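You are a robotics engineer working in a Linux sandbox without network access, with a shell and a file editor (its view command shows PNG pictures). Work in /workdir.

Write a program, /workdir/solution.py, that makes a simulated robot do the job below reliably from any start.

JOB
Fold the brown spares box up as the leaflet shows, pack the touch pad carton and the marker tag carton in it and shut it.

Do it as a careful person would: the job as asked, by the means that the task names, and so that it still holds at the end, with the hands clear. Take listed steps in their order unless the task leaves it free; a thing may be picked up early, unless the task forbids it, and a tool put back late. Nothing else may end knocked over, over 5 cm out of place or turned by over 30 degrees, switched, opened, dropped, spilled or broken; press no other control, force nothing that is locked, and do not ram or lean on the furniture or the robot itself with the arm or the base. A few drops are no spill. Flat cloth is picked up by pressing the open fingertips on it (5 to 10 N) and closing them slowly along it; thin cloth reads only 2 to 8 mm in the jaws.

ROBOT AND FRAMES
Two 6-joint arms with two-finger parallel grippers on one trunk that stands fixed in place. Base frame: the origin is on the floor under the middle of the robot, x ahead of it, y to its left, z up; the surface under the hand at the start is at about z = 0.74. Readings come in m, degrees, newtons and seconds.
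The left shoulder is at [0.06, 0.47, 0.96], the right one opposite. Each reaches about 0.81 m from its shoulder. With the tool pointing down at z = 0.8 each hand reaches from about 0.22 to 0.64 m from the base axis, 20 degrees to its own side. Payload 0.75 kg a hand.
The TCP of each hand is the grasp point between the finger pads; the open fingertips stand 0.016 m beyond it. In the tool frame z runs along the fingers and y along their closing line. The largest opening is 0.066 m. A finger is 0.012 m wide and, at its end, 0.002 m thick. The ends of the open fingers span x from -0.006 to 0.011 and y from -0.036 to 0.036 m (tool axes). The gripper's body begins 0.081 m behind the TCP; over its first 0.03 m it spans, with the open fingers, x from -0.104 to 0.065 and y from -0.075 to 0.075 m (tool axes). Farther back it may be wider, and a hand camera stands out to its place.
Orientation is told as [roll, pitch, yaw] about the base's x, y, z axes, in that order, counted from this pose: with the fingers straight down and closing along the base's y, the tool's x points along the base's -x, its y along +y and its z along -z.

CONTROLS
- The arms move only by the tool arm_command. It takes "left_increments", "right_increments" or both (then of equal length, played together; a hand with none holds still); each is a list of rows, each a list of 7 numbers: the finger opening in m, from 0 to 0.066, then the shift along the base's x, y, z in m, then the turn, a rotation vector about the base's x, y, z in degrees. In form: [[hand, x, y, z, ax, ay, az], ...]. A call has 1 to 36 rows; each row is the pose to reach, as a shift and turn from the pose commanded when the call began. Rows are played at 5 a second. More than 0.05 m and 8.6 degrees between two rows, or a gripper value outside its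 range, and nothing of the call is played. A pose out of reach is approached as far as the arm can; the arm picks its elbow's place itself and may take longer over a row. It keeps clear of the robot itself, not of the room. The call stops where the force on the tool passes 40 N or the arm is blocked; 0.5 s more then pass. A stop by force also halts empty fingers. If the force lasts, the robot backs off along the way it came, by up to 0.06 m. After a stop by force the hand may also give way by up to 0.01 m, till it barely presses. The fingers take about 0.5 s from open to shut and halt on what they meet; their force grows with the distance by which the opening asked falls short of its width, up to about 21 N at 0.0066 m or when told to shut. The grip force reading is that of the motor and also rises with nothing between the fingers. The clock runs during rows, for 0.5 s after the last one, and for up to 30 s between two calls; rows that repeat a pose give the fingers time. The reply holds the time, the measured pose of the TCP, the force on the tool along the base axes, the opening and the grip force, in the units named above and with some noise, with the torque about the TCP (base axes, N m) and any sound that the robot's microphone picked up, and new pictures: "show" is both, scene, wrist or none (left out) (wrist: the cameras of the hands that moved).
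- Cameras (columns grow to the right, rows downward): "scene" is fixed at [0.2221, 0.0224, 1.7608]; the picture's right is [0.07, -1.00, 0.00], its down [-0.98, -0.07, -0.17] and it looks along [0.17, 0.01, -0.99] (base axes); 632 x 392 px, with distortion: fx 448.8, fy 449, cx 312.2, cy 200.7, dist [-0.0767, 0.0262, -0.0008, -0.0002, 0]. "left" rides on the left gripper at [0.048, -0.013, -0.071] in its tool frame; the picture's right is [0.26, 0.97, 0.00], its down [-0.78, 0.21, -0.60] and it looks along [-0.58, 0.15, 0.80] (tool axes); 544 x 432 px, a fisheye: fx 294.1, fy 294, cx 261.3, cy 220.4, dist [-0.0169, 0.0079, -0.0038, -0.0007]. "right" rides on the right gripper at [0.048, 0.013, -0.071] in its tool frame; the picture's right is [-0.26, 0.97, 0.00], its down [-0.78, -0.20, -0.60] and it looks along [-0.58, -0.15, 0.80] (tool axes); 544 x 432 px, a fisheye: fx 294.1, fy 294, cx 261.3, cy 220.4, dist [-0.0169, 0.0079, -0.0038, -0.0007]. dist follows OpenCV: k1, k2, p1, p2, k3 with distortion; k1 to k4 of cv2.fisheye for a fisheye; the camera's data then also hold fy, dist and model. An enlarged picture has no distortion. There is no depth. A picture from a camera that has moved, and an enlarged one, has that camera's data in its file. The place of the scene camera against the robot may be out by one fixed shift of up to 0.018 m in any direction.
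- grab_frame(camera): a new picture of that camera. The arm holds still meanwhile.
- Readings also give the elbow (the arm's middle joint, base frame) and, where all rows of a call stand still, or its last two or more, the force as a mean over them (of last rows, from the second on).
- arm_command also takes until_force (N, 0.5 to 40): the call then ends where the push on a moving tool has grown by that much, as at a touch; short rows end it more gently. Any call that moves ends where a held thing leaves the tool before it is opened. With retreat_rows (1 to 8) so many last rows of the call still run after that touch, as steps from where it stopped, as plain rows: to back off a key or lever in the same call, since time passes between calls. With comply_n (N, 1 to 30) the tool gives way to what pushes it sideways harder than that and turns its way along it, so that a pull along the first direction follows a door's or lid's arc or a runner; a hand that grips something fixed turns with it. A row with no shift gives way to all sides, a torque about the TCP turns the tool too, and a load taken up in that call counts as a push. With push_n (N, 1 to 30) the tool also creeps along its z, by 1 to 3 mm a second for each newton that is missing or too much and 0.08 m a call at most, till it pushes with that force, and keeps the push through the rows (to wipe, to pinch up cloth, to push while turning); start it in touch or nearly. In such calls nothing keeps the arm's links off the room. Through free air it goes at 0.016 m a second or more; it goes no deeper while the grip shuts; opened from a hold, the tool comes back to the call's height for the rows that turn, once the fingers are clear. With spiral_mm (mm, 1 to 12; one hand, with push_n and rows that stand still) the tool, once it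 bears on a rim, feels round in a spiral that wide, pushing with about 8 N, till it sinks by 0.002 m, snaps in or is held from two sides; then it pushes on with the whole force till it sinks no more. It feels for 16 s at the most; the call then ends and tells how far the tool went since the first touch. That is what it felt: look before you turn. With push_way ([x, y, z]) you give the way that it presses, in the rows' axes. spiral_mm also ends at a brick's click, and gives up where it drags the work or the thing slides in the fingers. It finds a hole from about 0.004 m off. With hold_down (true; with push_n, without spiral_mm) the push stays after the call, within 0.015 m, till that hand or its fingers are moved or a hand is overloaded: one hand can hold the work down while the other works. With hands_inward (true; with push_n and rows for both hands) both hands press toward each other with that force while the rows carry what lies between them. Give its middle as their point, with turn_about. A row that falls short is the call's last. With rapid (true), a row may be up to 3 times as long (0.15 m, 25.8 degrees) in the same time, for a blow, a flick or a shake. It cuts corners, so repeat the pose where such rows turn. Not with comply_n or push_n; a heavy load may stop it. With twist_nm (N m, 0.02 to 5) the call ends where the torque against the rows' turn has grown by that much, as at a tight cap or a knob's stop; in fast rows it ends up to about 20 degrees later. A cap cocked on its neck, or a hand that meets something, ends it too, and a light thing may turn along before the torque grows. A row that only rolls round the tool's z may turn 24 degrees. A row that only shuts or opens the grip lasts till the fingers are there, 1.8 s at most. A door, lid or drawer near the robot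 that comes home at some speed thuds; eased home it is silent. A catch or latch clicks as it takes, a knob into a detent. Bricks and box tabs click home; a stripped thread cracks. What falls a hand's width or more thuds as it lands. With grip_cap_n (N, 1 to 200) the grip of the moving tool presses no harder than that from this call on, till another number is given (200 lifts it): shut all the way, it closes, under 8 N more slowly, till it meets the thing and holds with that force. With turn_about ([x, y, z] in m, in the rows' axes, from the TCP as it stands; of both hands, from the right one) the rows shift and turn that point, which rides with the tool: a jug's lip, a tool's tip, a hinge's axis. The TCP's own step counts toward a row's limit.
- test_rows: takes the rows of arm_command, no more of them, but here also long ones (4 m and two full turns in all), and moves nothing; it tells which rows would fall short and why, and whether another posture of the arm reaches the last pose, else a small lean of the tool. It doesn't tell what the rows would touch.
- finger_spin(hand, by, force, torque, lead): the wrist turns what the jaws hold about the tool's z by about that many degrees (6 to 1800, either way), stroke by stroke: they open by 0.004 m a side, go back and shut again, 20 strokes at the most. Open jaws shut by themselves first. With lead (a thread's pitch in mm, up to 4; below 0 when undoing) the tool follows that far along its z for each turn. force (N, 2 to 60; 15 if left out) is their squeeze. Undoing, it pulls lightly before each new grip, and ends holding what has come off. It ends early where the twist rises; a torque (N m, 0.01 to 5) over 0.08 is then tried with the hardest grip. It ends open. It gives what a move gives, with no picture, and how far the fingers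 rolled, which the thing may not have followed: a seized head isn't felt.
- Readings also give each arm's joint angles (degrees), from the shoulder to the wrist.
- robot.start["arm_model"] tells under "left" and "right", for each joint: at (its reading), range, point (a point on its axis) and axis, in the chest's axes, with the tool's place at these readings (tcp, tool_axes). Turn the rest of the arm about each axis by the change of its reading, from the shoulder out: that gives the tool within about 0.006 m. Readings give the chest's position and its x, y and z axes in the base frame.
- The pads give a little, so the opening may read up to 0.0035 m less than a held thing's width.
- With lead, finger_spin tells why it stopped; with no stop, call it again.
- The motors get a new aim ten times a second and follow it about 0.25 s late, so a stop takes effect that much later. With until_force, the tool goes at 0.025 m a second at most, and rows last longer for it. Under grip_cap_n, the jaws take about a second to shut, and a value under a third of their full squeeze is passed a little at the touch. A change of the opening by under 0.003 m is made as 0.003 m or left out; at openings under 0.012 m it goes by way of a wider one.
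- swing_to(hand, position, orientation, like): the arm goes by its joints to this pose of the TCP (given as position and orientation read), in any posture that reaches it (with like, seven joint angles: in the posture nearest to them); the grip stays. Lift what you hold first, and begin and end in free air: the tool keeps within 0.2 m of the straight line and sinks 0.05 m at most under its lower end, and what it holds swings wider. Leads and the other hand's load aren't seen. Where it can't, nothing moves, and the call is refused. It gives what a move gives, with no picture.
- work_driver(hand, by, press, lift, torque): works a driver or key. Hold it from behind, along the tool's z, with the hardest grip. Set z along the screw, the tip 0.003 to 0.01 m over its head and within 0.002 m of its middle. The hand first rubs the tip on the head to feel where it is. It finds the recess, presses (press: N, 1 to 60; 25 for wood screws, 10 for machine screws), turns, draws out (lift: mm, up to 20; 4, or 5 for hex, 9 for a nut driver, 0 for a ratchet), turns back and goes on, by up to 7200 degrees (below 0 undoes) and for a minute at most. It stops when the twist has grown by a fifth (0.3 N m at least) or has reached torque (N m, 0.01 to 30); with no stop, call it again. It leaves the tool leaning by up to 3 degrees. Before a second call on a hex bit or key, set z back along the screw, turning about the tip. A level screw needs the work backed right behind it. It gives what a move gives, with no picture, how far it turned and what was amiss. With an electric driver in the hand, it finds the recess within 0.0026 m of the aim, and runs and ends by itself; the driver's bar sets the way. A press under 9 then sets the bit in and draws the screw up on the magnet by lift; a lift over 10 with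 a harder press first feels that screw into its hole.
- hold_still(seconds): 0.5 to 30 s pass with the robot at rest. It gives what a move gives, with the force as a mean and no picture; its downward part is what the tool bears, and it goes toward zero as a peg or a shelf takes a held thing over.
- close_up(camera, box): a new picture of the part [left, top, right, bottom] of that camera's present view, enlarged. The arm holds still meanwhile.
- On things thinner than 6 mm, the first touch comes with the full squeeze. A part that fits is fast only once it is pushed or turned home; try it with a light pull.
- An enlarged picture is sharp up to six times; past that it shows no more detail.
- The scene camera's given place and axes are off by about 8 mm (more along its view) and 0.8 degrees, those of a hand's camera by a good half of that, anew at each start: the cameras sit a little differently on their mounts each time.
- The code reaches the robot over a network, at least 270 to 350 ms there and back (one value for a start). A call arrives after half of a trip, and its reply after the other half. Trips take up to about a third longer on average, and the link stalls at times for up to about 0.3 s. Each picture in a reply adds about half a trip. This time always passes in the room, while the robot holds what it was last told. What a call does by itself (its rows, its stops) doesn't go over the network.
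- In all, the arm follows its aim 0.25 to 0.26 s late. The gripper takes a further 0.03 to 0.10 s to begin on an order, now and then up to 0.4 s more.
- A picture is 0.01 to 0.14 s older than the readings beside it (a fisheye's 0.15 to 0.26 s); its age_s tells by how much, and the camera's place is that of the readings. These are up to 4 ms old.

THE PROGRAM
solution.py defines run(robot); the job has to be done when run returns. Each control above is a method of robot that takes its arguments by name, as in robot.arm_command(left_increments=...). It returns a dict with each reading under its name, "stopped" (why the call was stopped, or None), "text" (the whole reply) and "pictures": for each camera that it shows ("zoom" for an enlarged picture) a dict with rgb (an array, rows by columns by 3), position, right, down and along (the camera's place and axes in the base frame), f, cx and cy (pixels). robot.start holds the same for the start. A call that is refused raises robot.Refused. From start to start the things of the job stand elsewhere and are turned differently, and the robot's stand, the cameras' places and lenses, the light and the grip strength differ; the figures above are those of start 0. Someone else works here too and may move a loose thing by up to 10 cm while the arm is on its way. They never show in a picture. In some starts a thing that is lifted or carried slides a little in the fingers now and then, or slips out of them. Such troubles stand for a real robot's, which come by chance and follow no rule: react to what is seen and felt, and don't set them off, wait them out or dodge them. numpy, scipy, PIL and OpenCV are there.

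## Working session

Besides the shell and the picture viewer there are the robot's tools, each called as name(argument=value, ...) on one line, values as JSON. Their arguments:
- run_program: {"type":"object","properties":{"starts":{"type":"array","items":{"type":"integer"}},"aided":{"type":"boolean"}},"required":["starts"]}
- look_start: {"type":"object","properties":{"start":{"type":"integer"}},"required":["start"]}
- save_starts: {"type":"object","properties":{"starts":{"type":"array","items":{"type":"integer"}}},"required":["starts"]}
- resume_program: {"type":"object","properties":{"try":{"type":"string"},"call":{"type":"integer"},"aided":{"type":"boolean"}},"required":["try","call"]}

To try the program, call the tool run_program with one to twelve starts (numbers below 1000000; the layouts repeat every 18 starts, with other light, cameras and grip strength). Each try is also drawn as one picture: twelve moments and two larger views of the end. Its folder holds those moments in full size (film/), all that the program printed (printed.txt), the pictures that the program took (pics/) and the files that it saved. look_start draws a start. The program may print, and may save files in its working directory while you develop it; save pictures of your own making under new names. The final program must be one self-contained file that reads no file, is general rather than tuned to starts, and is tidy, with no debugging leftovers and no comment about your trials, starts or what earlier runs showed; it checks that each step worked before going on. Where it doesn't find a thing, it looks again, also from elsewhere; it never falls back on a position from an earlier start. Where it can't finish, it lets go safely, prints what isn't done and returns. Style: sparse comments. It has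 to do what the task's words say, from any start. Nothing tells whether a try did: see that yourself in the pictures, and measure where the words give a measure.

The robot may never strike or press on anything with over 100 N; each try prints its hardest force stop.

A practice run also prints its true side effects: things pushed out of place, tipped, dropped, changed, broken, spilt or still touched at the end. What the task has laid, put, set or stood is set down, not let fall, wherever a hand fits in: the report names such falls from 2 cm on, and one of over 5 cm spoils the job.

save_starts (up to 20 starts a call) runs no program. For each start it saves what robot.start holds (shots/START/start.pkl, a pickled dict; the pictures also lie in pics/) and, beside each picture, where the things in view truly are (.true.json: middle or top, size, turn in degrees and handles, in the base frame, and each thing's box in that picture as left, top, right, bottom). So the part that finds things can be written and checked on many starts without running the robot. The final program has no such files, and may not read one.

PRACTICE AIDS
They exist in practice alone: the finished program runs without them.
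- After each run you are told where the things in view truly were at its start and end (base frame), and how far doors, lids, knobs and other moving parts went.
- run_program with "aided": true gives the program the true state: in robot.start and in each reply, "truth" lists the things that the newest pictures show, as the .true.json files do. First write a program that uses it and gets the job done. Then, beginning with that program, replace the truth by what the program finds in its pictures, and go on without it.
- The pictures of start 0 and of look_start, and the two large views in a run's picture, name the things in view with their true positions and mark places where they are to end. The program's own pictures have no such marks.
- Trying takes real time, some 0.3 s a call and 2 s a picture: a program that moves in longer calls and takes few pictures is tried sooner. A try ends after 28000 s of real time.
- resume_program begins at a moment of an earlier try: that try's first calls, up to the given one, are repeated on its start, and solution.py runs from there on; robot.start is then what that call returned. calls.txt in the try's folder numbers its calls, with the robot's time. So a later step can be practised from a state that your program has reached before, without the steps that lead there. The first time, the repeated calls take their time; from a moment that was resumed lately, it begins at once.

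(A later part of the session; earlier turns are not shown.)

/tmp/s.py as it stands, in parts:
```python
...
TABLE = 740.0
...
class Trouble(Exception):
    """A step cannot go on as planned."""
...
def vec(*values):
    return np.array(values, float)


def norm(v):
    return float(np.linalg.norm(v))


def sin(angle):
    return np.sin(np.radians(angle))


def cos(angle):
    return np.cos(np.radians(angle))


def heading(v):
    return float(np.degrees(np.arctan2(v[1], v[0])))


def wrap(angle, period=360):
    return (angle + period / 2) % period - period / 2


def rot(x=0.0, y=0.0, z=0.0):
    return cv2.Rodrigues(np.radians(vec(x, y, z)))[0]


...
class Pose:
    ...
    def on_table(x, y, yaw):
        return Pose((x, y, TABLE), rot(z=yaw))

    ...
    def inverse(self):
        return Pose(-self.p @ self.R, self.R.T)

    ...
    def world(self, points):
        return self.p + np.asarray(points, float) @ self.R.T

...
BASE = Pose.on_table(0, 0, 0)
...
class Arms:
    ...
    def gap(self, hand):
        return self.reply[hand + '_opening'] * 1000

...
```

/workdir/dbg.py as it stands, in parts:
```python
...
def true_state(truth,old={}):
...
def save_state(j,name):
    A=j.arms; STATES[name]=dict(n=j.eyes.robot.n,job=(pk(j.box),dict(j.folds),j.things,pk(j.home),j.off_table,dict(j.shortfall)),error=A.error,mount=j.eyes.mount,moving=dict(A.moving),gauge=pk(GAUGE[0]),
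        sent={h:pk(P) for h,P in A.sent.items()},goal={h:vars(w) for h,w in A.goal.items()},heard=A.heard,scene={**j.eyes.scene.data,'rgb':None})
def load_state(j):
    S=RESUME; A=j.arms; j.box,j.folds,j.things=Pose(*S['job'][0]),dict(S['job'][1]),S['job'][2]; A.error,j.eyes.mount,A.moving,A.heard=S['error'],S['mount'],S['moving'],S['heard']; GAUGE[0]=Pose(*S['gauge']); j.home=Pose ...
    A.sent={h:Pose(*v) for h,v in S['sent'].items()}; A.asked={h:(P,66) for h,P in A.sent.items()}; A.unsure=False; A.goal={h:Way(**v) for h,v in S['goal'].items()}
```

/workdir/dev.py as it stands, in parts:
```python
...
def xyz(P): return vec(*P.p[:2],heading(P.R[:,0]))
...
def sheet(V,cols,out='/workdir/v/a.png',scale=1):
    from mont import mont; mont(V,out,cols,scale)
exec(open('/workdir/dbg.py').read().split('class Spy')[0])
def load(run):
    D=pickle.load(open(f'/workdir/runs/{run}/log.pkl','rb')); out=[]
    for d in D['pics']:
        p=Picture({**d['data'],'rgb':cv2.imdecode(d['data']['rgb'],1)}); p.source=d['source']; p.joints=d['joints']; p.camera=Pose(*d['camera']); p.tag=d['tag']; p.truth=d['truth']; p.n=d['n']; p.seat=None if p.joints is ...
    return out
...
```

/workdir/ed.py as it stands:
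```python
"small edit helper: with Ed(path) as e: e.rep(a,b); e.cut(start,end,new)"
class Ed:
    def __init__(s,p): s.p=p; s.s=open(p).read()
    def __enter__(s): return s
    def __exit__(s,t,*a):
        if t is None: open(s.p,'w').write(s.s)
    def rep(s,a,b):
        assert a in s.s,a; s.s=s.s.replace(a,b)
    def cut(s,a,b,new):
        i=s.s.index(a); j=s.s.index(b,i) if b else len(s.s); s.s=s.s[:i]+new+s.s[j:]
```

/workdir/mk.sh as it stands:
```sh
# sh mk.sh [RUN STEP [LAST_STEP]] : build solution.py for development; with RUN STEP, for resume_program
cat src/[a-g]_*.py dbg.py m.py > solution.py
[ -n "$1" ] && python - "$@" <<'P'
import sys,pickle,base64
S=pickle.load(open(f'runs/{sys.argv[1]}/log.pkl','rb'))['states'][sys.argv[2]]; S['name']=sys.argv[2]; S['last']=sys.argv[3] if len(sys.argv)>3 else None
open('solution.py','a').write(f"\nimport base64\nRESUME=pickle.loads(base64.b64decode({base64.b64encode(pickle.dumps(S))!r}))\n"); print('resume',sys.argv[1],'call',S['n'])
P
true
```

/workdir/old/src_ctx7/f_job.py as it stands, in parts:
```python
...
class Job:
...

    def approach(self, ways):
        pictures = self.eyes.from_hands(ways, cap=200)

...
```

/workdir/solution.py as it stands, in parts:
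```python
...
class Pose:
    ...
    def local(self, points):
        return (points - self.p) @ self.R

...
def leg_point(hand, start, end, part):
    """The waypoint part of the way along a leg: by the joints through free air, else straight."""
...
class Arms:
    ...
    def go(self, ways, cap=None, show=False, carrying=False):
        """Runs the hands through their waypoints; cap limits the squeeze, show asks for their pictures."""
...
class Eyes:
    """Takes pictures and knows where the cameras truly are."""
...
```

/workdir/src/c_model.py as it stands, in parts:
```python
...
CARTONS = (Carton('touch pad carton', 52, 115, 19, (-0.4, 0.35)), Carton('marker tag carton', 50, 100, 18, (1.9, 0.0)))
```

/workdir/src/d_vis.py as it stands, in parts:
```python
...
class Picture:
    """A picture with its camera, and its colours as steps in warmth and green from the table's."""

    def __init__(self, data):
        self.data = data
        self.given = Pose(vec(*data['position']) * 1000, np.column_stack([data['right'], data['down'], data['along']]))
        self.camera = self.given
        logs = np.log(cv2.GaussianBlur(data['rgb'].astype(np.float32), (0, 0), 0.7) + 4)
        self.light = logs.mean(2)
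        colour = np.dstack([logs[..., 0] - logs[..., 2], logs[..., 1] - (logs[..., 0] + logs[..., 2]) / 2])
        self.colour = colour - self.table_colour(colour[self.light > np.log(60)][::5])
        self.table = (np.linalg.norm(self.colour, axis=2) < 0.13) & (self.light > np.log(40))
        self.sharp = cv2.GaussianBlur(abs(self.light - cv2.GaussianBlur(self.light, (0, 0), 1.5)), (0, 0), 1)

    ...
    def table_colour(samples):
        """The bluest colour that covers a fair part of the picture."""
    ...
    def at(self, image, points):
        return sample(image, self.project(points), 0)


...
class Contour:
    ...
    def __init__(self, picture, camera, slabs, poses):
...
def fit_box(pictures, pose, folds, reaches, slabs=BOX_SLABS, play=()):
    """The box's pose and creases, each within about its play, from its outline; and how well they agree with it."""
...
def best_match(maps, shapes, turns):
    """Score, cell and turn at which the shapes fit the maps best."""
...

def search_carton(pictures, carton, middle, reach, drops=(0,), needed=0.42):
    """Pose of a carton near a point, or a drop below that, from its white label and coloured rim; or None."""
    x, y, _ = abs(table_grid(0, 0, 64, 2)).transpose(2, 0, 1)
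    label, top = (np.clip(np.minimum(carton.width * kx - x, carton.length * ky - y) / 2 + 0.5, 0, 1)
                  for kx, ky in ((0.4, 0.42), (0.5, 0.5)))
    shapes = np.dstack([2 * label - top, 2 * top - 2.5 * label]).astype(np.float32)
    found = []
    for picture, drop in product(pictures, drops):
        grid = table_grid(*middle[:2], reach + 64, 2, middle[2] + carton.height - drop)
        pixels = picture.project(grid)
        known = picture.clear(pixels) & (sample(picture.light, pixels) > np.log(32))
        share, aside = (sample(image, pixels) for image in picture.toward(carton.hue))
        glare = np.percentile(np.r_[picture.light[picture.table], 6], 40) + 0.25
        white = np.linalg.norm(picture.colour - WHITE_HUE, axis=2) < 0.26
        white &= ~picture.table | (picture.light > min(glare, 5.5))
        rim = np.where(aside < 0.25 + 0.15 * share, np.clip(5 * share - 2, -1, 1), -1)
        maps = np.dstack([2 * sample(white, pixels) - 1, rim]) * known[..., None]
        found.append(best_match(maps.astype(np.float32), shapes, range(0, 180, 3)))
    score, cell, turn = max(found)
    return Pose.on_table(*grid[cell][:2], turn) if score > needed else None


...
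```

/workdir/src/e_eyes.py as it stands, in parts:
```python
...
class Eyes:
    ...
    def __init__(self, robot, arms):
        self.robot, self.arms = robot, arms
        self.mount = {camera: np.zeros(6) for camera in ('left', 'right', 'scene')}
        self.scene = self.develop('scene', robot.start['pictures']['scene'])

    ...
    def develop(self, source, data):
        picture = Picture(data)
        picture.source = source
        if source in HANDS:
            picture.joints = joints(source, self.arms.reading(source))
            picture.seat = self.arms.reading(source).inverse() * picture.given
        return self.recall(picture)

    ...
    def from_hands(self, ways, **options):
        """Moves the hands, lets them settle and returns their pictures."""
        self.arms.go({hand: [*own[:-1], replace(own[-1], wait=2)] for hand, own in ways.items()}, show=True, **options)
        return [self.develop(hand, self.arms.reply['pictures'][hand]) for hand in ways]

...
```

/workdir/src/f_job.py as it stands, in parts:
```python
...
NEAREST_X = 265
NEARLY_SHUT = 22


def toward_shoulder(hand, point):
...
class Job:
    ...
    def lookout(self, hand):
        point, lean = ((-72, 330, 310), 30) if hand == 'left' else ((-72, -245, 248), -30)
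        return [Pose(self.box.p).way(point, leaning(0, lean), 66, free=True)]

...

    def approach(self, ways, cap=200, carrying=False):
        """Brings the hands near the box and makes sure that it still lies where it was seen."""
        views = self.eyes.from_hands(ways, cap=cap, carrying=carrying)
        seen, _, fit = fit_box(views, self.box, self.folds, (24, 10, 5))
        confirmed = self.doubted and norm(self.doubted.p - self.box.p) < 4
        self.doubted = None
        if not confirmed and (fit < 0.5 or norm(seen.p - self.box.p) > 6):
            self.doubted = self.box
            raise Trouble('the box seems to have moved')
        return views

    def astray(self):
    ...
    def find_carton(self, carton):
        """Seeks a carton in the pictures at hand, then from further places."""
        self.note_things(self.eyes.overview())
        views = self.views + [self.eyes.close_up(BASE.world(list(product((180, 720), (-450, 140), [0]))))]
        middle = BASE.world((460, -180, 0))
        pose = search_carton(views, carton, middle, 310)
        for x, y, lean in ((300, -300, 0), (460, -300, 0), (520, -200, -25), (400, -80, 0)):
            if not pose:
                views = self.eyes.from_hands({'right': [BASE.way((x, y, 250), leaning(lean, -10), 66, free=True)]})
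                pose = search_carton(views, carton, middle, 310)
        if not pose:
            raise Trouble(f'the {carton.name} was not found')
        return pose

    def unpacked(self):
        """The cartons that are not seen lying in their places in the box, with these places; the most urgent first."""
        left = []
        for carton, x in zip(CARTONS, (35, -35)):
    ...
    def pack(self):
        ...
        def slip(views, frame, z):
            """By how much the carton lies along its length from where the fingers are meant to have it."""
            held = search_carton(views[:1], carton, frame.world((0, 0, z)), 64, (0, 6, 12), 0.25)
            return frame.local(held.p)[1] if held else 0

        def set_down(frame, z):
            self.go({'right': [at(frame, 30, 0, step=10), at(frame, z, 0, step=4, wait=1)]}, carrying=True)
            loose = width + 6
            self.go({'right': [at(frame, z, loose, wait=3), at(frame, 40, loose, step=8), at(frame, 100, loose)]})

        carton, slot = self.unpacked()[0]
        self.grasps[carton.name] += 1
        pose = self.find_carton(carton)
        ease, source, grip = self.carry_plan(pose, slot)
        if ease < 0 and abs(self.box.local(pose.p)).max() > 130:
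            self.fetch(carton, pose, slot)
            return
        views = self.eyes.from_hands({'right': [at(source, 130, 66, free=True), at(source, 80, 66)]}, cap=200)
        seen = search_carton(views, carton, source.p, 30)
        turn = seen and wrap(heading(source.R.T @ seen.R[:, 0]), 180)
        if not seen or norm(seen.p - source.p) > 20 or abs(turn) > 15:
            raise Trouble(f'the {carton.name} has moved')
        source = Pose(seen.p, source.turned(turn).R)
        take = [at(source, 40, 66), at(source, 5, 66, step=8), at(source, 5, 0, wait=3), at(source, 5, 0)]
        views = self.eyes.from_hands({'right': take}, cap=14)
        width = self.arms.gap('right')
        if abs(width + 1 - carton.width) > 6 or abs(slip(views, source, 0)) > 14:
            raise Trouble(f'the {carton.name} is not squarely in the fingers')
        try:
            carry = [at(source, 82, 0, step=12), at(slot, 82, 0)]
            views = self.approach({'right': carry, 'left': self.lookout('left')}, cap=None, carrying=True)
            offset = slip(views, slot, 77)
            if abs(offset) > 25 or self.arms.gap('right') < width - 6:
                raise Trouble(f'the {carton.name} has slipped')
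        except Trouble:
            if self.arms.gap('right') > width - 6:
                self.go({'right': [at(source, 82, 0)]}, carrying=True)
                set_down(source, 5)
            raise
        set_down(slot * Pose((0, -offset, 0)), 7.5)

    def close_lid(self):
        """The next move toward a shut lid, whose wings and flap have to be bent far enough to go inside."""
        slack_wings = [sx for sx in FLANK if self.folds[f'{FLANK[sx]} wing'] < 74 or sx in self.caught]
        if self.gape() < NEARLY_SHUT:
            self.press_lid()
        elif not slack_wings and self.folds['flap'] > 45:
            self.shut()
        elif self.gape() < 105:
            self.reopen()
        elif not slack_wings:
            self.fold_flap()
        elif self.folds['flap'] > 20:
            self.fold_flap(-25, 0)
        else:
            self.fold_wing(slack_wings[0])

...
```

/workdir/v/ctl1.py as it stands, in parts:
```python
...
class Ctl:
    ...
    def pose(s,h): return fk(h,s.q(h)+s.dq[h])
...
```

```bash
cd /workdir; cat > /tmp/c2.py <<'P'
import pickle,sys,numpy as np
L=pickle.load(open('runs/%s/log.pkl'%sys.argv[1],'rb')); last=None
for i,p in enumerate(L['pics']):
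    T={t['name']:t for t in p['truth']}; b=T.get('brown spares box'); o=''
    if not b: continue
    for n in ('touch pad carton','marker tag carton'):
        t=T.get(n)
        if not t: o+=' | ?'; continue
        d=(np.array(t['centre'])-b['centre'])*1e3; a=np.radians(b['yaw']); o+=' | %4.0f %4.0f z%.0f yaw%4.0f tilt%.0f'%(d[0]*np.cos(a)+d[1]*np.sin(a),-d[0]*np.sin(a)+d[1]*np.cos(a),d[2],(t['yaw']-b['yaw'])%180,t.get('tilt',0))
    if o!=last and '?' not in o[:5]: print(i,p['n'],p['tag'],p['source'],o); last=o
P
python /tmp/c2.py 066_start48 | head -40; grep -E ' pack |state' runs/066_start48/trace.txt | grep -vE '\] $' | sed -E 's/L\[[^]]*\] o[0-9.]* F\[[^]]*\]//' | cut -c1-130 | sed -n 1,64p
```

```text
0 147 cal. left  |  -62 -293 z8 yaw 113 tilt0 |  172 -261 z8 yaw  91 tilt0
6 153 pack right  |  -62 -292 z8 yaw 113 tilt0 |  172 -261 z8 yaw  91 tilt0
7 155 pack right  |  -32 -206 z8 yaw  79 tilt0 |  172 -261 z8 yaw  91 tilt0
27 179 pack right  |  -32 -206 z8 yaw  79 tilt0 |  173 -260 z8 yaw  91 tilt0
28 180 pack right  |  -32 -206 z8 yaw  79 tilt0 |  -35    4 z87 yaw   2 tilt1
30 183 pack. left  |  -32 -206 z8 yaw  79 tilt0 |  -34   -2 z11 yaw   1 tilt0
36 189 pack right  |  -32 -207 z9 yaw  79 tilt0 |  -34   -2 z11 yaw   1 tilt0
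37 191 pack right  |   19  -49 z47 yaw  19 tilt21 |  -34   -2 z11 yaw   1 tilt0
45 199 pack right  |   26  -39 z44 yaw  19 tilt19 |  -34   -2 z11 yaw   1 tilt0
46 200 pack right  |   36   26 z90 yaw 176 tilt19 |  -34   -2 z10 yaw   2 tilt0
48 205 pack. left  |   34  -16 z11 yaw  13 tilt0 |  -35   -2 z11 yaw   2 tilt0
52 213 move_home. left  |   34  -16 z11 yaw  13 tilt0 |  -34   -1 z11 yaw   2 tilt0
58 219 pack right  |   26  -17 z11 yaw  12 tilt0 |  -39   -0 z11 yaw   1 tilt0
59 220 pack right  |   25   -3 z86 yaw   0 tilt1 |  -39   -0 z11 yaw   1 tilt0
61 225 pack. left  |   24  -20 z11 yaw  11 tilt0 |  -41    0 z11 yaw   0 tilt0
67 231 pack right  |   21  -21 z11 yaw  10 tilt0 |  -41    0 z11 yaw 179 tilt0
68 233 pack. left  |   21  -21 z11 yaw  10 tilt0 |  -44    0 z11 yaw 177 tilt0
74 239 pack right  |   21  -20 z12 yaw  10 tilt0 |  -44    0 z11 yaw 177 tilt0
75 241 pack. left  |   21  -20 z11 yaw  10 tilt0 |  -44    0 z11 yaw 177 tilt0
81 247 pack right  |   19  -19 z12 yaw   9 tilt0 |  -44    0 z11 yaw 177 tilt0
82 249 pack. left  |   19  -19 z11 yaw   9 tilt0 |  -45    0 z11 yaw 177 tilt0
88 255 pack right  |   19  -18 z12 yaw   9 tilt0 |  -45    0 z11 yaw 177 tilt0
89 257 pack. left  |   19  -18 z11 yaw   9 tilt0 |  -45    0 z11 yaw 177 tilt0
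-- state 0
-- state 1
#152 t639 pack [397.7  35.8   0.5] R[ -60.4 -293.8   81. ] o66.0 F[3 1 4] Fs=90 NB=90
#154 t654 pack [397.8  35.8   0.4] R[ -29.4 -198.9   82. ] o0.0 F[-8 -6  1] FB=89
-- state 2
-- state 3
-- state 4
-- state 5
-- state 6
#199 t859 pack [398.3  35.2   0.7] R[ 33.  -48.3  35. ] o51.6 F[-10  -6  22] wt=95 iw=85
#203 t874 pack [390.6   6.8   4.1] R[ 36.4 -41.6  99.2] o57.6 F[ 0  1 -7] wt=93
== pack #208 [390.7   6.7   4.2]  ERR wt-15 iw+10
-- state 7
-- state 8
#219 t929 pack [401.3  31.3   1.2] R[ 28.6 -12.1   7.2] o50.8 F[-2 -1  4] bw=34
== pack #226 [404.5  30.5   2.3]  ERR wt-14 iw+9
-- state 9
== pack #234 [407.2  31.    3.3]  ERR wt-14 iw+9
-- state 10
#239 t1015 pack [406.7  31.2   3.1] R[ 23.6 -21.    6.1] o50.8 F[-7 -6  3] wt=92
== pack #242 [406.9  31.1   3.3]  ERR wt-14 iw+9
-- state 11
== pack #250 [406.4  31.5   3.2]  ERR wt-14 iw+9
-- state 12
== pack #258 [406.2  31.4   3.2]  ERR wt-14 iw+9
```

```bash
cd /workdir; grep -n "^def " dev.py; sed -n '/^def load2/,/^def [a-z]*(/p' dev.py | head -30; python - <<'P'
import pickle
L=pickle.load(open('runs/066_start48/log.pkl','rb'))
print([(i,p['n'],p['source'][0]) for i,p in enumerate(L['pics']) if 6<=i<=47])
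P
```

```text
6:def xyz(P): return vec(*P.p[:2],heading(P.R[:,0]))
7:def draw(pic,contours=(),scale=1):
12:def sheet(V,cols,out='/workdir/v/a.png',scale=1):
15:def load(run):
22:def load2(run,want=lambda tag:True):
32:def wire(pic,pose,folds,scale=1,colour=(0,255,0),v=None):
37:def crop(p,pose,folds,slabs=None,size=400,over=None):
def load2(run,want=lambda tag:True):
    "groups of pictures taken together: dict(tag,pics,true pose,true angles,belief pose,belief folds)"
    D=pickle.load(open(f'/workdir/runs/{run}/log.pkl','rb')); out=[]
    for d in D['pics']:
        if not want(d['tag']): continue
        p=Picture({**d['data'],'rgb':cv2.imdecode(d['data']['rgb'],1)}); p.source=d['source']; p.joints=d['joints']; p.camera=Pose(*d['camera']); p.n=d['n']
        if not out or out[-1]['tag']!=d['tag'] or p.source in [q.source for q in out[-1]['pics']] or d['n']-out[-1]['n']>4: out.append(dict(run=run,tag=d['tag'],pics=[]))
        P=true_state(d['truth'])[0]
        out[-1]['pics'].append(p); out[-1].update(n=d['n'],pose=P and Pose(*d['gauge'])*P,angles=d['angles'],box=Pose(*d['belief'][0]),folds=d['belief'][1],truth=d['truth'],gauge=Pose(*d['gauge']))
    return out
def wire(pic,pose,folds,scale=1,colour=(0,255,0),v=None):
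[(6, 153, 'r'), (7, 155, 'r'), (8, 155, 'l'), (9, 157, 'l'), (10, 157, 'r'), (11, 158, 's'), (12, 160, 's'), (13, 161, 's'), (14, 163, 'r'), (15, 165, 'l'), (16, 165, 'r'), (17, 166, 's'), (18, 168, 's'), (19, 169, 's'), (20, 171, 'r'), (21, 173, 'l'), (22, 173, 'r'), (23, 174, 's'), (24, 176, 's'), (25, 177, 's'), (26, 178, 'r'), (27, 179, 'r'), (28, 180, 'r'), (29, 180, 'l'), (30, 183, 'l'), (31, 183, 'r'), (32, 184, 's'), (33, 186, 's'), (34, 187, 's'), (35, 188, 'r'), (36, 189, 'r'), (37, 191, 'r'), (38, 191, 'l'), (39, 193, 'l'), (40, 193, 'r'), (41, 194, 's'), (42, 196, 's'), (43, 197, 's'), (44, 198, 'r'), (45, 199, 'r'), (46, 200, 'r'), (47, 200, 'l')]
```

```bash
cd /workdir; cat > t.py <<'P'
from dev import *
import pickle
D=pickle.load(open('runs/066_start48/log.pkl','rb'))['pics']
def pic(i):
    d=D[i]; p=Picture({**d['data'],'rgb':cv2.imdecode(d['data']['rgb'],1)}); p.camera=Pose(*d['camera']); return p
def tr(i,n='touch pad carton'):
    t=[t for t in D[i]['truth'] if t['name']==n][0]; return Pose(*D[i]['gauge'])*Pose.on_table(t['centre'][0]*1e3,t['centre'][1]*1e3,t['yaw'])
c=CARTONS[0]; mid=BASE.world((460,-180,0))
print('true',xyz(tr(14)))
for i in (9,10,11,13,14):
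    r=search_carton([pic(i)],c,mid,310,needed=0); print(i,xyz(r))
print('true',xyz(tr(67)), xyz(search_carton([pic(67)],c,tr(67).p,64,(0,6,12),0.25)), xyz(search_carton([pic(66)],c,tr(67).p,64,(0,6,12),0.25)))
V=[cv2.resize(pic(i).data['rgb'],(480,380)) for i in (10,13,14,44,66,67)]
sheet(V,3)
P
rm -f v/a.png; python t.py
```

```text
true [ 369.1 -171.7   79.9]
9 [ 368. -170.   81.]
10 [ 368. -172.   81.]
11 [ 368. -172.   81.]
13 [ 370. -172.   78.]
14 [ 368. -172.   78.]
true [427.5  11.2  12.9] [473.5  37.2  12. ] [429.5   9.2  12. ]
```

View /workdir/v/a.png

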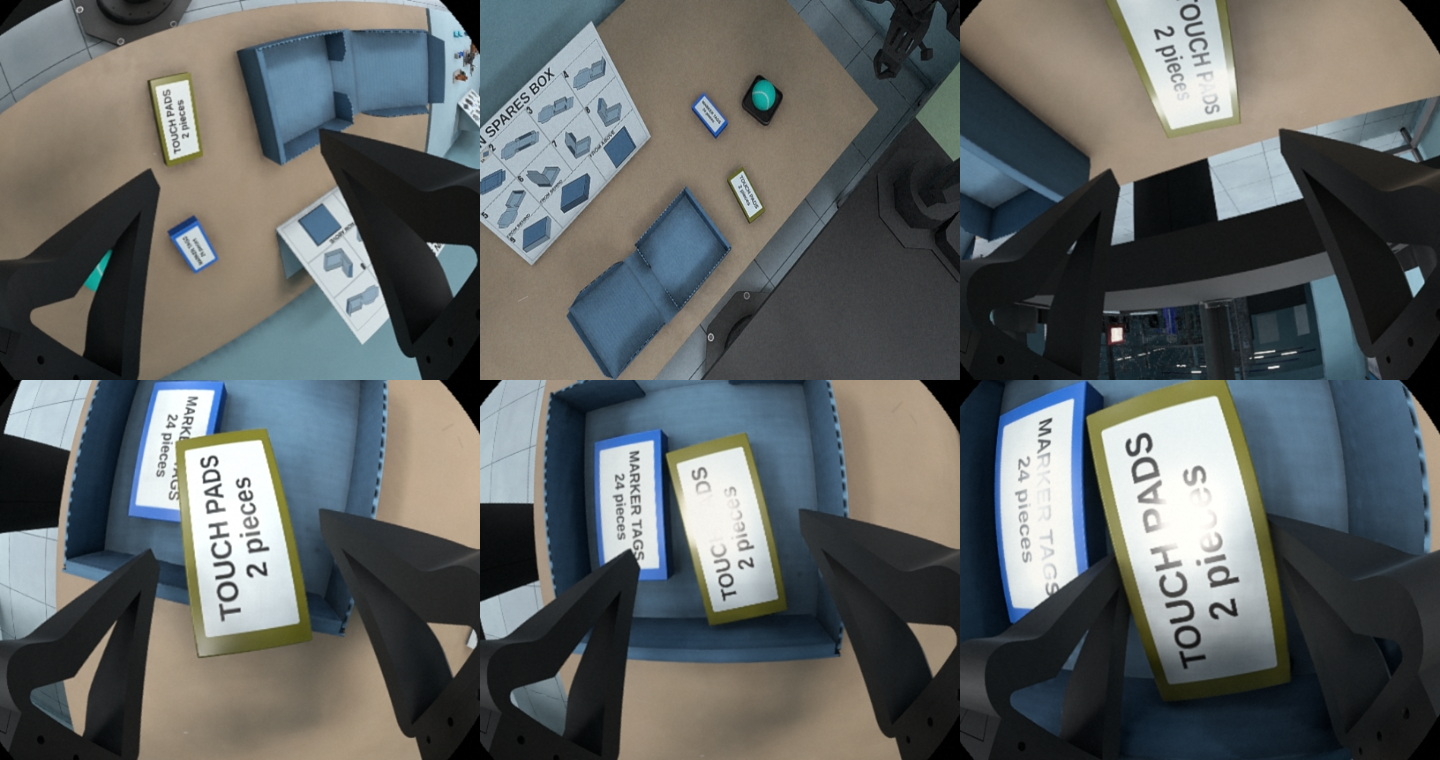

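```bash
cd /workdir; grep -E '^#(19[89]|20[0-4]|21[89]|22[0-4]) ' runs/066_start48/trace.txt | sed -E 's/L\[[^]]*\] o[0-9.]* F\[[^]]*\]//' | cut -c1-130; cat > t.py <<'P'
from dev import *
import pickle,sys
for run in sys.argv[1:]:
    D=pickle.load(open(f'runs/{run}/log.pkl','rb'))['pics']; C={}
    for i,d in enumerate(D):
        logs=np.log(cv2.GaussianBlur(cv2.imdecode(d['data']['rgb'],1).astype(np.float32),(0,0),0.7)+4); light=logs.mean(2)
        colour=np.dstack([logs[...,0]-logs[...,2],logs[...,1]-(logs[...,0]+logs[...,2])/2]); C.setdefault(d['source'],[]).append((*Picture.table_colour(colour[light>np.log(60)][::5]),i))
    o=run
    for s,c in C.items():
        c=np.array(c); m=np.median(c[:,:2],0); e=np.linalg.norm(c[:,:2]-m,axis=1)
        o+=' | %s %.2f %.2f p90 %.3f'%(s[0],*m,np.percentile(e,90))+''.join(' %s:%.2f'%(D[int(i)]['tag'][:6],v) for v,i in zip(e,c[:,2]) if v>0.06)[:70]
    print(o)
P
python t.py 066_start48 065_start36 065_start38 065_start39 065_start41 065_start43 065_start45 065_start50 065_start53
```

```text
#198 t854 pack [397.8  35.8   0.5] R[ 24.3 -52.4  80.4] o66.0 F[1 2 4] 
#199 t859 pack [398.3  35.2   0.7] R[ 33.  -48.3  35. ] o51.6 F[-10  -6  22] wt=95 iw=85
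#200 t864 pack [393.6  18.5   3. ]  R[38.3 16.1 81.8] o51.6 F[-10 -10   1] 
#201 t867 pack [393.6  18.5   3. ] R[ 34.8 -53.4  81.4] o51.6 F[16 11 -5] 
#202 t871 pack [393.6  18.5   3. ] R[ 38.2 -41.2  28. ] o50.8 F[-7 -5 20] 
#203 t874 pack [390.6   6.8   4.1] R[ 36.4 -41.6  99.2] o57.6 F[ 0  1 -7] wt=93
#204 t877 pack [390.6   6.8   4.1]  R[ 43.8 -62.7 143.3] o65.6 F[ 1  2 -7] 
#218 t924 pack [394.9  32.7   0.2] R[ 34.4 -18.9  81.6] o66.0 F[2 1 3] 
#219 t929 pack [401.3  31.3   1.2] R[ 28.6 -12.1   7.2] o50.8 F[-2 -1  4] bw=34
#220 t933 pack [401.3  31.2   1.2]  R[28.4  0.7 81.6] o50.8 F[11 11 -4] 
#221 t936 pack [401.3  31.2   1.2] R[ 28.8 -16.3  80.9] o50.8 F[-12 -10   1] 
#222 t939 pack [401.3  30.9   1.2] R[ 29.6 -14.9   7.4] o50.8 F[-6 -7  4] 
#223 t942 pack [404.1  30.4   2.2] R[ 25.  -15.2  99.1] o56.8 F[ 0  0 -6] 
#224 t945 pack [404.1  30.4   2.2]  R[ 29.2 -36.7 142.9] o66.0 F[13 12 -3] 
066_start48 | l -0.19 0.01 p90 0.001 | r -0.25 0.02 p90 0.070 pack:0.27 pack:0.27 pack:0.27 pack:0.27 | s -0.21 0.02 p90 0.003
065_start36 | s -0.20 0.02 p90 0.008 | l -0.20 0.02 p90 0.018 | r -0.30 0.04 p90 0.015
065_start38 | s -0.07 0.00 p90 0.006 | l -0.23 0.01 p90 0.013 | r -0.16 0.01 p90 0.017
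065_start39 | s -0.23 0.02 p90 0.008 | l -0.26 0.02 p90 0.013 | r -0.24 0.03 p90 0.018
065_start41 | s -0.24 0.03 p90 0.007 | l -0.24 0.03 p90 0.011 | r -0.18 0.02 p90 0.011
065_start43 | s -0.31 0.06 p90 0.006 | l -0.19 0.03 p90 0.012 | r -0.15 0.03 p90 0.018
065_start45 | s -0.18 0.02 p90 0.006 | l -0.16 0.02 p90 0.009 | r -0.18 0.02 p90 0.012
065_start50 | s -0.24 0.03 p90 0.006 | l -0.18 0.02 p90 0.021 | r -0.21 0.02 p90 0.018
065_start53 | s -0.22 0.01 p90 0.006 | l -0.17 0.00 p90 0.016 | r -0.19 0.01 p90 0.015
```

```bash
cd /workdir; cat > t.py <<'P'
from dev import *
import pickle,sys,glob
for run in ['066_start48']+[r[5:] for r in sorted(glob.glob('runs/065_*'))]:
    D=pickle.load(open(f'runs/{run}/log.pkl','rb'))['pics']; o=run[-7:]
    def pic(i):
        d=D[i]; p=Picture({**d['data'],'rgb':cv2.imdecode(d['data']['rgb'],1)}); p.camera=Pose(*d['camera']); return p
    for i,d in enumerate(D[:-1]):
        if d['tag']=='pack' and d['source']=='right' and D[i+1]['source']=='left' and D[i+1]['n']==d['n']:
            T=Pose(*d['gauge'])*true_state(d['truth'])[0]; B=Pose(*d['belief'][0])
            b,_,fit=fit_box([pic(i),pic(i+1)],B,d['belief'][1],(40,24,10,5))
            o+=' | %s %s %.2f'%(xyz(T.inverse()*B).round(1),xyz(T.inverse()*b).round(1),fit)
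    print(o)
P
python t.py | tr -s ' '
```

```text
start48 | [ 0.2 -0.2 0.1] [ 1.7 -0.3 0.3] 0.99 | [ 0.1 -0. 0.1] [ 0.2 0.1 -0. ] 0.85 | [ 0. -0.3 0.1] [ 0.9 -0.2 0.2] 0.98 | [ 5.3 17.1 -2.4] [ 1.1 -0.6 0.2] 0.99 | [-6.2 1.3 -1. ] [1. 1.3 0.3] 0.99
start36 | [ 0.3 -0.1 0. ] [ 0.4 0. -0.1] 0.93 | [0.5 0.2 0.1] [-0.2 0.2 -0.1] 0.87
start38 | [ 0.2 -0.2 0.1] [1.1 0.1 0.2] 0.99 | [0.5 0.2 0.1] [0.7 0.2 0.1] 0.98
start39 | [-0.2 -0.1 -0.1] [ 0. -0.5 0. ] 0.99 | [ 0.2 -0.1 0. ] [ 0.1 -0.1 -0.1] 0.87
start41 | [-0.1 -0.3 0. ] [ 0.8 -0.9 0.1] 0.99 | [ 0.5 -0.4 0.1] [-0.4 -0.5 -0.1] 0.87
start43 | [-0. -0.3 0.1] [-0.1 -1.4 0.1] 0.98 | [-0.4 -0.2 0. ] [-0.7 -0.1 0. ] 0.85
start45 | [ 0.1 -0.1 0.1] [0.1 0.1 0.1] 0.94 | [ 0.3 -0.3 0.1] [-0.5 -0.5 -0.1] 0.86
start46 | [ 0. -0.6 0.2] [ 0.2 -1.5 0.3] 0.99 | [-0.4 -0.9 0. ] [ 0.2 -1.6 0.2] 0.99
start48 | [0.4 0. 0.1] [ 1.2 -0.2 0.2] 0.98 | [0.3 0.1 0.1] [0.4 0.1 0. ] 0.86
start50 | [ 0.4 0.1 -0. ] [ 0.8 0.2 -0.1] 0.87 | [0.5 0.4 0. ] [0.9 0.2 0. ] 0.98
start53 | [ 0.8 -0.6 0.1] [ 0.9 -0.8 0. ] 0.99 | [ 1. -0.4 0.1] [ 0.7 -1. 0. ] 0.99
```

```bash
cd /workdir; python - <<'P'
from ed import Ed
with Ed('src/d_vis.py') as e:
    e.rep('''    def __init__(self, data):
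        self.data = data''','''    def __init__(self, data, tints):
        """tints: the table's colour in this camera's pictures so far, which stands in where no table shows."""
        self.data = data''')
    e.rep("""        self.colour = colour - self.table_colour(colour[self.light > np.log(60)][::5])
""","""        tints.append(self.table_colour(colour[self.light > np.log(60)][::5]))
        usual = np.median(tints, axis=0)
        self.colour = colour - (tints[-1] if norm(tints[-1] - usual) < 0.08 else usual)
""")
with Ed('src/e_eyes.py') as e:
    e.rep("        self.scene = self.develop(","        self.tints = {camera: [] for camera in self.mount}\n        self.scene = self.develop(")
    e.rep("picture = Picture(data)","picture = Picture(data, self.tints[source])")
with Ed('src/f_job.py') as e:
    e.rep("""    def approach(self, ways, cap=200, carrying=False):""","""    def approach(self, ways):""")
    e.rep("""        views = self.eyes.from_hands(ways, cap=cap, carrying=carrying)
        seen, _, fit = fit_box(views, self.box, self.folds, (24, 10, 5))""","""        seen, _, fit = fit_box(self.eyes.from_hands(ways, cap=200), self.box, self.folds, (24, 10, 5))""")
    e.rep("""            raise Trouble('the box seems to have moved')
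        return views
""","""            raise Trouble('the box seems to have moved')
""")
    e.rep("seen = search_carton(views, carton, source.p, 30)","seen = search_carton(views, carton, source.p, 30, needed=0.25)")
    e.rep("""[at(frame, 30, 0, step=10), at(frame, z, 0, step=4, wait=1)]}, carrying=True)""","""[at(frame, 82, 0), at(frame, 30, 0, step=10), at(frame, z, 0, step=4, wait=1)]}, carrying=True)""")
    e.cut("""        try:
            carry = [""","""    def close_lid""","""        carry = [at(source, 82, 0, step=12), at(slot, 82, 0)]
        views = self.eyes.from_hands({'right': carry, 'left': self.lookout('left')}, carrying=True)
        if self.arms.gap('right') < width - 6:
            raise Trouble(f'the {carton.name} has slipped out')
        box, _, fit = fit_box(views, self.box, self.folds, (40, 24, 10, 5))
        offset = slip(views, slot, 77)
        if fit < 0.5 or abs(offset) > 25:
            set_down(source, 5)
            raise Trouble(f'the box or the {carton.name} has shifted')
        set_down(box * self.box.inverse() * slot * Pose((0, -offset, 0)), 7.5)

""")
P
sed -n '/    def pack/,/    def close_lid/p' src/f_job.py; grep -n "Picture(" *.py | cut -c1-60; grep -n "def cut" -A6 ed.py
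```

```text
    def pack(self):
        """Takes the next carton by its width and sets it down in the box."""
        def at(frame, z, opening, **how):
            return frame.way(grip.p + (0, 0, z), grip.R, opening, **how)

        def slip(views, frame, z):
            """By how much the carton lies along its length from where the fingers are meant to have it."""
            held = search_carton(views[:1], carton, frame.world((0, 0, z)), 64, (0, 6, 12), 0.25)
            return frame.local(held.p)[1] if held else 0

        def set_down(frame, z):
            self.go({'right': [at(frame, 82, 0), at(frame, 30, 0, step=10), at(frame, z, 0, step=4, wait=1)]}, carrying=True)
            loose = width + 6
            self.go({'right': [at(frame, z, loose, wait=3), at(frame, 40, loose, step=8), at(frame, 100, loose)]})

        carton, slot = self.unpacked()[0]
        self.grasps[carton.name] += 1
        pose = self.find_carton(carton)
        ease, source, grip = self.carry_plan(pose, slot)
        if ease < 0 and abs(self.box.local(pose.p)).max() > 130:
            self.fetch(carton, pose, slot)
            return
        views = self.eyes.from_hands({'right': [at(source, 130, 66, free=True), at(source, 80, 66)]}, cap=200)
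        seen = search_carton(views, carton, source.p, 30, needed=0.25)
        turn = seen and wrap(heading(source.R.T @ seen.R[:, 0]), 180)
        if not seen or norm(seen.p - source.p) > 20 or abs(turn) > 15:
            raise Trouble(f'the {carton.name} has moved')
        source = Pose(seen.p, source.turned(turn).R)
        take = [at(source, 40, 66), at(source, 5, 66, step=8), at(source, 5, 0, wait=3), at(source, 5, 0)]
        views = self.eyes.from_hands({'right': take}, cap=14)
        width = self.arms.gap('right')
        if abs(width + 1 - carton.width) > 6 or abs(slip(views, source, 0)) > 14:
            raise Trouble(f'the {carton.name} is not squarely in the fingers')
        carry = [at(source, 82, 0, step=12), at(slot, 82, 0)]
        views = self.eyes.from_hands({'right': carry, 'left': self.lookout('left')}, carrying=True)
        if self.arms.gap('right') < width - 6:
            raise Trouble(f'the {carton.name} has slipped out')
        box, _, fit = fit_box(views, self.box, self.folds, (40, 24, 10, 5))
        offset = slip(views, slot, 77)
        if fit < 0.5 or abs(offset) > 25:
            set_down(source, 5)
            raise Trouble(f'the box or the {carton.name} has shifted')
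        set_down(box * self.box.inverse() * slot * Pose((0, -offset, 0)), 7.5)

    def close_lid(self):
design.py:3:S=pickle.load(open('shots/0/start.pkl','rb')); h
dev.py:18:        p=Picture({**d['data'],'rgb':cv2.imdecode(
dev.py:27:        p=Picture({**d['data'],'rgb':cv2.imdecode(
solution.py:804:        picture = Picture(data)
t.py:6:        d=D[i]; p=Picture({**d['data'],'rgb':cv2.imde
t3.py:4:    S=pickle.load(open(f'shots/{s}/start.pkl','rb'))
t4.py:3:    S=pickle.load(open(f'shots/{s}/start.pkl','rb'))
t_vis.py:5:    t0=time.time(); pic=Picture(S['pictures']['sc
9:    def cut(s,a,b,new):
10-        i=s.s.index(a); j=s.s.index(b,i) if b else len(s.s); s.s=s.s[:i]+new+s.s[j:]
```

```bash
cd /workdir; python - <<'P'
from ed import Ed
with Ed('src/f_job.py') as e:
    e.cut("""        carry = [at(source, 82""","""    def close_lid""","""        try:
            carry = [at(source, 82, 0, step=12), at(slot, 82, 0)]
            views = self.eyes.from_hands({'right': carry, 'left': self.lookout('left')}, carrying=True)
            box, _, fit = fit_box(views, self.box, self.folds, (40, 24, 10, 5))
            offset = slip(views, slot, 77)
            if abs(offset) > 25 or self.arms.gap('right') < width - 6:
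                raise Trouble(f'the {carton.name} has slipped')
            if fit < 0.5:
                raise Trouble('the box seems to have moved')
        except Trouble:
            if self.arms.gap('right') > width - 6:
                set_down(source, 5)
            raise
        set_down(box * self.box.inverse() * slot * Pose((0, -offset, 0)), 7.5)

""")
import re
for f in ('dev.py',):
    s=open(f).read().replace("cv2.imdecode(d['data']['rgb'],1)})","cv2.imdecode(d['data']['rgb'],1)},[])"); open(f,'w').write(s)
P
cat > drop.py <<'P'

_from=Eyes.from_hands
def from_hands(e,ways,**k):
    j=JOB[0]
    if k.get('carrying') and DROP:
        y=DROP.pop(0); a,b=ways['right']
        if y is not None:
            ya,yb=j.box.local(a.point)[1],j.box.local(b.point)[1]; m=leg_point('right',a,b,np.clip((y-ya)/(yb-ya),0,1))
            j.go({'right':[a,m,replace(m,opening=66,wait=4),replace(m,wait=3)]}); ways={**ways,'right':[b]}; print('dropped at',j.box.local(m.point))
    return _from(e,ways,**k)
Eyes.from_hands=from_hands
P
python - <<'P'
s=open('/workdir/dbg.py').read()
s=s.replace("heard=A.heard,scene=","heard=A.heard,tints={k:list(v) for k,v in j.eyes.tints.items()},scene=").replace("j.off_table,j.shortfall=S['job'][4:6]","j.off_table,j.shortfall=S['job'][4:6]; j.eyes.tints=S.get('tints') or {k:[] for k in j.eyes.tints}")
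open('/workdir/dbg.py','w').write(s)
P
sh mk.sh 065_start48 16; cat drop.py >> solution.py; echo "DROP=[-200,None,-50]" >> solution.py
```

```text
resume 065_start48 call 146
```

resume_program(try="065_start48", call=146, aided=true)

```text
start 48: the program ran to its end; ended at 1028 s after 96 calls; force stops 0; side effects: marker tag carton was let fall 2 cm into its place; picture: runs/067_start48/film.png
truly, at the start (base frame, m): brown spares box middle [0.441, 0.029, 0.741], turned 6.0 degrees; touch pad carton middle [0.341, -0.258, 0.749], turned 114.0 degrees; brown spares box inside top [0.44, 0.03, 0.743], turned 6.0 degrees; marker tag carton middle [0.575, -0.222, 0.749], turned 92.0 degrees; brown spares box left side middle [0.331, 0.016, 0.741], turned to 0.0 degrees (shut 90.0, open 0.0); brown spares box left back ear middle [0.318, 0.131, 0.741], turned to 0.0 degrees (shut 90.0, open 0.0); brown spares box back wall middle [0.428, 0.144, 0.741], turned to -0.0 degrees (shut 90.0, open 0.0); brown spares box left front ear middle [0.344, -0.1, 0.741], turned to -0.0 degrees (shut 90.0, open 0.0); brown spares box front wall middle [0.454, -0.086, 0.741], turned to -0.0 degrees (shut 90.0, open 0.0); brown spares box wall top middle [0.457, -0.114, 0.741], turned to -0.0 degrees (shut 90.0, open 0.0); brown spares box right side middle [0.551, 0.041, 0.741], turned to 0.0 degrees (shut 90.0, open 0.0); brown spares box inner wall middle [0.46, -0.14, 0.741], turned to 0.0 degrees (shut 90.0, open 0.0); brown spares box left lid wing middle [0.315, 0.245, 0.741], turned to 0.0 degrees (shut 90.0, open 0.0); brown spares box right back ear middle [0.538, 0.155, 0.741], turned to 0.0 degrees (shut 90.0, open 0.0); tennis ball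 middle [0.499, -0.361, 0.777], turned -78.0 degrees; brown spares box lid middle [0.415, 0.253, 0.741], turned to 0.0 degrees (shut 90.0, open 0.0)
truly, at the end (base frame, m): brown spares box middle [0.4, 0.037, 0.741], turned 1.0 degrees; touch pad carton middle [0.433, 0.036, 0.752], turned 1.0 degrees; brown spares box inside top [0.4, 0.038, 0.743], turned 1.0 degrees; marker tag carton middle [0.413, -0.017, 0.79], turned 165.0 degrees; brown spares box lid flap middle [0.395, 0.31, 0.888], turned to 54.7 degrees (shut 90.0, open 0.0); brown spares box left lid wing middle [0.315, 0.229, 0.836], turned to 91.2 degrees (shut 90.0, open 0.0); brown spares box wall top middle [0.402, -0.052, 0.79], turned to 81.6 degrees (shut 90.0, open 0.0); brown spares box lid middle [0.396, 0.239, 0.819], turned to -0.7 degrees (shut 90.0, open 0.0); tennis ball middle [0.499, -0.361, 0.777], turned -78.0 degrees; brown spares box front wall middle [0.402, -0.055, 0.766], turned to 89.5 degrees (shut 90.0, open 0.0); brown spares box inner wall middle [0.402, -0.048, 0.767], turned to 97.5 degrees (shut 90.0, open 0.0); brown spares box right lid wing middle [0.478, 0.232, 0.836], turned to 90.1 degrees (shut 90.0, open 0.0); small black dish middle [0.499, -0.361, 0.75], turned -78.0 degrees; brown spares box left side middle [0.314, 0.035, 0.766], turned to 90.1 degrees (shut 90.0, open 0.0); brown spares box right side middle [0.486, 0.038, 0.766], turned to 89.9 degrees (shut 90.0, open 0.0); brown spares box back wall middle [0.398, 0.148, 0.756], turned to 35.5 degrees (shut 90.0, open 0.0)
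truly, parts that move: brown spares box left side turns from 90 (shut) to 0 (open) degrees: 0 at the start, 0 to 90.1 on the way, 90.1 at the end; brown spares box left back ear turns from 90 (shut) to 0 (open) degrees: 0 at the start, 0 to 89.9 on the way, 89.9 at the end; brown spares box back wall turns from 90 (shut) to 0 (open) degrees: -0 at the start, -0 to 35.5 on the way, 35.5 at the end; brown spares box left front ear turns from 90 (shut) to 0 (open) degrees: -0 at the start, -0 to -0 on the way, -0 at the end; brown spares box front wall turns from 90 (shut) to 0 (open) degrees: -0 at the start, -0 to 89.5 on the way, 89.5 at the end; brown spares box wall top turns from 90 (shut) to 0 (open) degrees: -0 at the start, -0 to 81.6 on the way, 81.6 at the end; brown spares box right side turns from 90 (shut) to 0 (open) degrees: 0 at the start, 0 to 90 on the way, 89.9 at the end; brown spares box inner wall turns from 90 (shut) to 0 (open) degrees: 0 at the start, 0 to 97.5 on the way, 97.5 at the end
dropped at [ -30.4 -200.    82. ]
Looking again, since the touch pad carton has slipped.
  (in pack, state 1, #148-156)
dropped at [  4.1 -50.   82. ]
Looking again, since the marker tag carton has slipped.
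  (in pack, state 3, #168-176)
Looking again, since the marker tag carton has moved.
  (in pack, state 4, #178-183)
Looking again, since the marker tag carton has moved.
  (in pack, state 5, #185-190)
Looking again, since the marker tag carton has moved.
  (in pack, state 6, #192-197)
Looking again, since the marker tag carton has moved.
  (in pack, state 7, #199-204)
Looking again, since the marker tag carton has moved.
  (in pack, state 8, #206-211)
Looking again, since the marker tag carton has moved.
  (in pack, state 9, #213-218)
Looking again, since the marker tag carton has moved.
  (in pack, state 10, #220-225)
Looking again, since the marker tag carton has moved.
  (in pack, state 11, #227-232)
Looking again, since the marker tag carton has moved.
  (in pack, state 12, #234-239)
Stopping, since packing the cartons did not succeed. Not done: packing the cartons, shutting the lid.
tries
12
== pack #241 [399.9  35.7   1.1]
```

```bash
cd /workdir; python /tmp/c2.py 067_start48 | head -30
```

```text
0 147 cal. left  |  -62 -293 z8 yaw 113 tilt0 |  172 -261 z8 yaw  91 tilt0
6 153 pack right  |  -62 -292 z8 yaw 113 tilt0 |  172 -261 z8 yaw  91 tilt0
7 155 pack right  |  -34 -205 z8 yaw  78 tilt0 |  172 -261 z8 yaw  91 tilt0
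16 164 pack right  |   31    0 z83 yaw   0 tilt0 |  172 -261 z8 yaw  91 tilt0
18 167 pack. left  |   33   -2 z11 yaw   0 tilt0 |  170 -262 z8 yaw  91 tilt0
24 173 pack right  |   33   -2 z11 yaw   0 tilt0 |  169 -262 z8 yaw  91 tilt0
25 175 pack right  |   33   -2 z11 yaw   0 tilt0 |   12  -54 z49 yaw 164 tilt21
```

```bash
cd /workdir; python - <<'P'
from ed import Ed
with Ed('src/d_vis.py') as e:
    e.rep('''def search_carton(pictures, carton, middle, reach, drops=(0,), needed=0.42):
    """Pose of a carton near a point, or a drop below that, from its white label and coloured rim; or None."""''','''def search_carton(pictures, carton, middle, reach, rises=(0,), needed=0.42):
    """Pose of a carton near a point, or a rise above that, from its white label and coloured rim; or None."""''')
    e.rep("for picture, drop in product(pictures, drops):","for picture, rise in product(pictures, rises):")
    e.rep("middle[2] + carton.height - drop)","middle[2] + carton.height + rise)")
    e.rep("found.append(best_match(maps.astype(np.float32), shapes, range(0, 180, 3)))\n    score, cell, turn = max(found)\n    return Pose.on_table(*grid[cell][:2], turn) if",
          "found.append((*best_match(maps.astype(np.float32), shapes, range(0, 180, 3)), rise))\n    score, cell, turn, rise = max(found)\n    return Pose((*grid[cell][:2], middle[2] + rise), rot(z=turn)) if")
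with Ed('src/f_job.py') as e:
    e.rep("64, (0, 6, 12), 0.25)","64, (0, -6, -12), 0.25)")
    e.rep("""            raise Trouble(f'the {carton.name} was not found')
        return pose
""","""            raise Trouble(f'the {carton.name} was not found')
        return self.at_box(pose) and search_carton(views, carton, pose.p, 60, PROPPED) or pose

    def at_box(self, carton_pose):
        return abs(self.box.local(carton_pose.p)).max() < 140
""")
    e.rep("NEARLY_SHUT = 22\n","NEARLY_SHUT = 22\nPROPPED = 0, 10, 20, 30, 40, 50  # how high a carton may lie that has fallen on the box\n")
    e.rep("if ease < 0 and abs(self.box.local(pose.p)).max() > 130:","if ease < 0 and not self.at_box(pose):")
    e.rep("""        seen = search_carton(views, carton, source.p, 30, needed=0.25)
""","""        seen = search_carton(views, carton, vec(*source.p[:2], TABLE), 40, PROPPED if self.at_box(pose) else (0,), 0.25)
""")
    e.rep("norm(seen.p - source.p) > 20 or abs(turn) > 15:","norm((seen.p - source.p)[:2]) > 25 or abs(turn) > 15:")
P
cat > t.py <<'P'
from dev import *
import pickle
for run,name,c,idx in (('067_start48','marker tag carton',CARTONS[1],range(27,34)),('066_start48','touch pad carton',CARTONS[0],list(range(39,45))+[54,55,56,57,66])):
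  D=pickle.load(open(f'runs/{run}/log.pkl','rb'))['pics']
  def pic(i):
    d=D[i]; p=Picture({**d['data'],'rgb':cv2.imdecode(d['data']['rgb'],1)},[]); p.camera=Pose(*d['camera']); return p
  for i in idx:
    t=[t for t in D[i]['truth'] if t['name']==name][0]; T=Pose(*D[i]['gauge'])*Pose(vec(*t['centre'])*1e3-(0,0,9),rot(z=t['yaw']))
    r=search_carton([pic(i)],c,vec(*T.p[:2],TABLE),50,PROPPED,0.25); r0=search_carton([pic(i)],c,vec(*T.p[:2],TABLE),80)
    print(i,D[i]['source'],'z',(T.p[2]-TABLE).round(),r and (r.p-T.p).round(),r and round(wrap(heading(r.R[:,0])-t['yaw'],180)),'flat:',r0 and (r0.p-T.p).round())
P
sed -n 1,5p dev.py; python t.py
```

```text
"offline helpers"
import pickle,json,os,sys,time,glob
for _f in sorted(glob.glob('/workdir/src/[a-g]_*.py')): exec(compile(open(_f).read(),_f,'exec'))
np.set_printoptions(precision=2,suppress=True,linewidth=200)
TRUE={int(k):v for k,v in json.load(open('/workdir/true_pose.json')).items()} if isinstance(json.load(open('/workdir/true_pose.json')),dict) else json.load(open('/workdir/true_pose.json'))
27 left z 41.0 [-4. 24.  9.] 9 flat: [ 14. -28. -41.]
28 right z 41.0 [-4.  8.  9.] 6 flat: None
29 scene z 41.0 [  4.  -2. -31.] 3 flat: [  6.  -4. -41.]
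30 scene z 41.0 [  4.  -2. -31.] 3 flat: [  6.  -2. -41.]
31 scene z 41.0 [  4.  -2. -31.] 3 flat: [  6.  -4. -41.]
32 right z 41.0 [-2. -4. -1.] -3 flat: [ -4. -22. -41.]
33 left z 41.0 [-4. 24.  9.] 9 flat: [ 14. -28. -41.]
39 left z 39.0 [  8. -20.   1.] 1 flat: [ 26. -78. -39.]
40 right z 39.0 [ 16.  26. -29.] 22 flat: [ 22.  32. -39.]
41 scene z 39.0 [-2.  2. 11.] 4 flat: [  6.  -4. -39.]
42 scene z 39.0 [-2.  2. 11.] 4 flat: [  6.  -4. -39.]
43 scene z 39.0 [-2.  2. 11.] 4 flat: [  6.  -4. -39.]
44 right z 39.0 [ 4. -6. -9.] 4 flat: [ 12. -16. -39.]
54 scene z 3.0 [ 0.  0. -3.] -1 flat: [ 0.  0. -3.]
55 scene z 3.0 [ 0.  0. -3.] -1 flat: None
56 scene z 3.0 [ 0.  0. -3.] -1 flat: None
57 right z 3.0 [ 0.  0. -3.] -1 flat: [ 0.  0. -3.]
66 right z 3.0 [ 0. -2. -3.] -1 flat: [ 0. -2. -3.]
```

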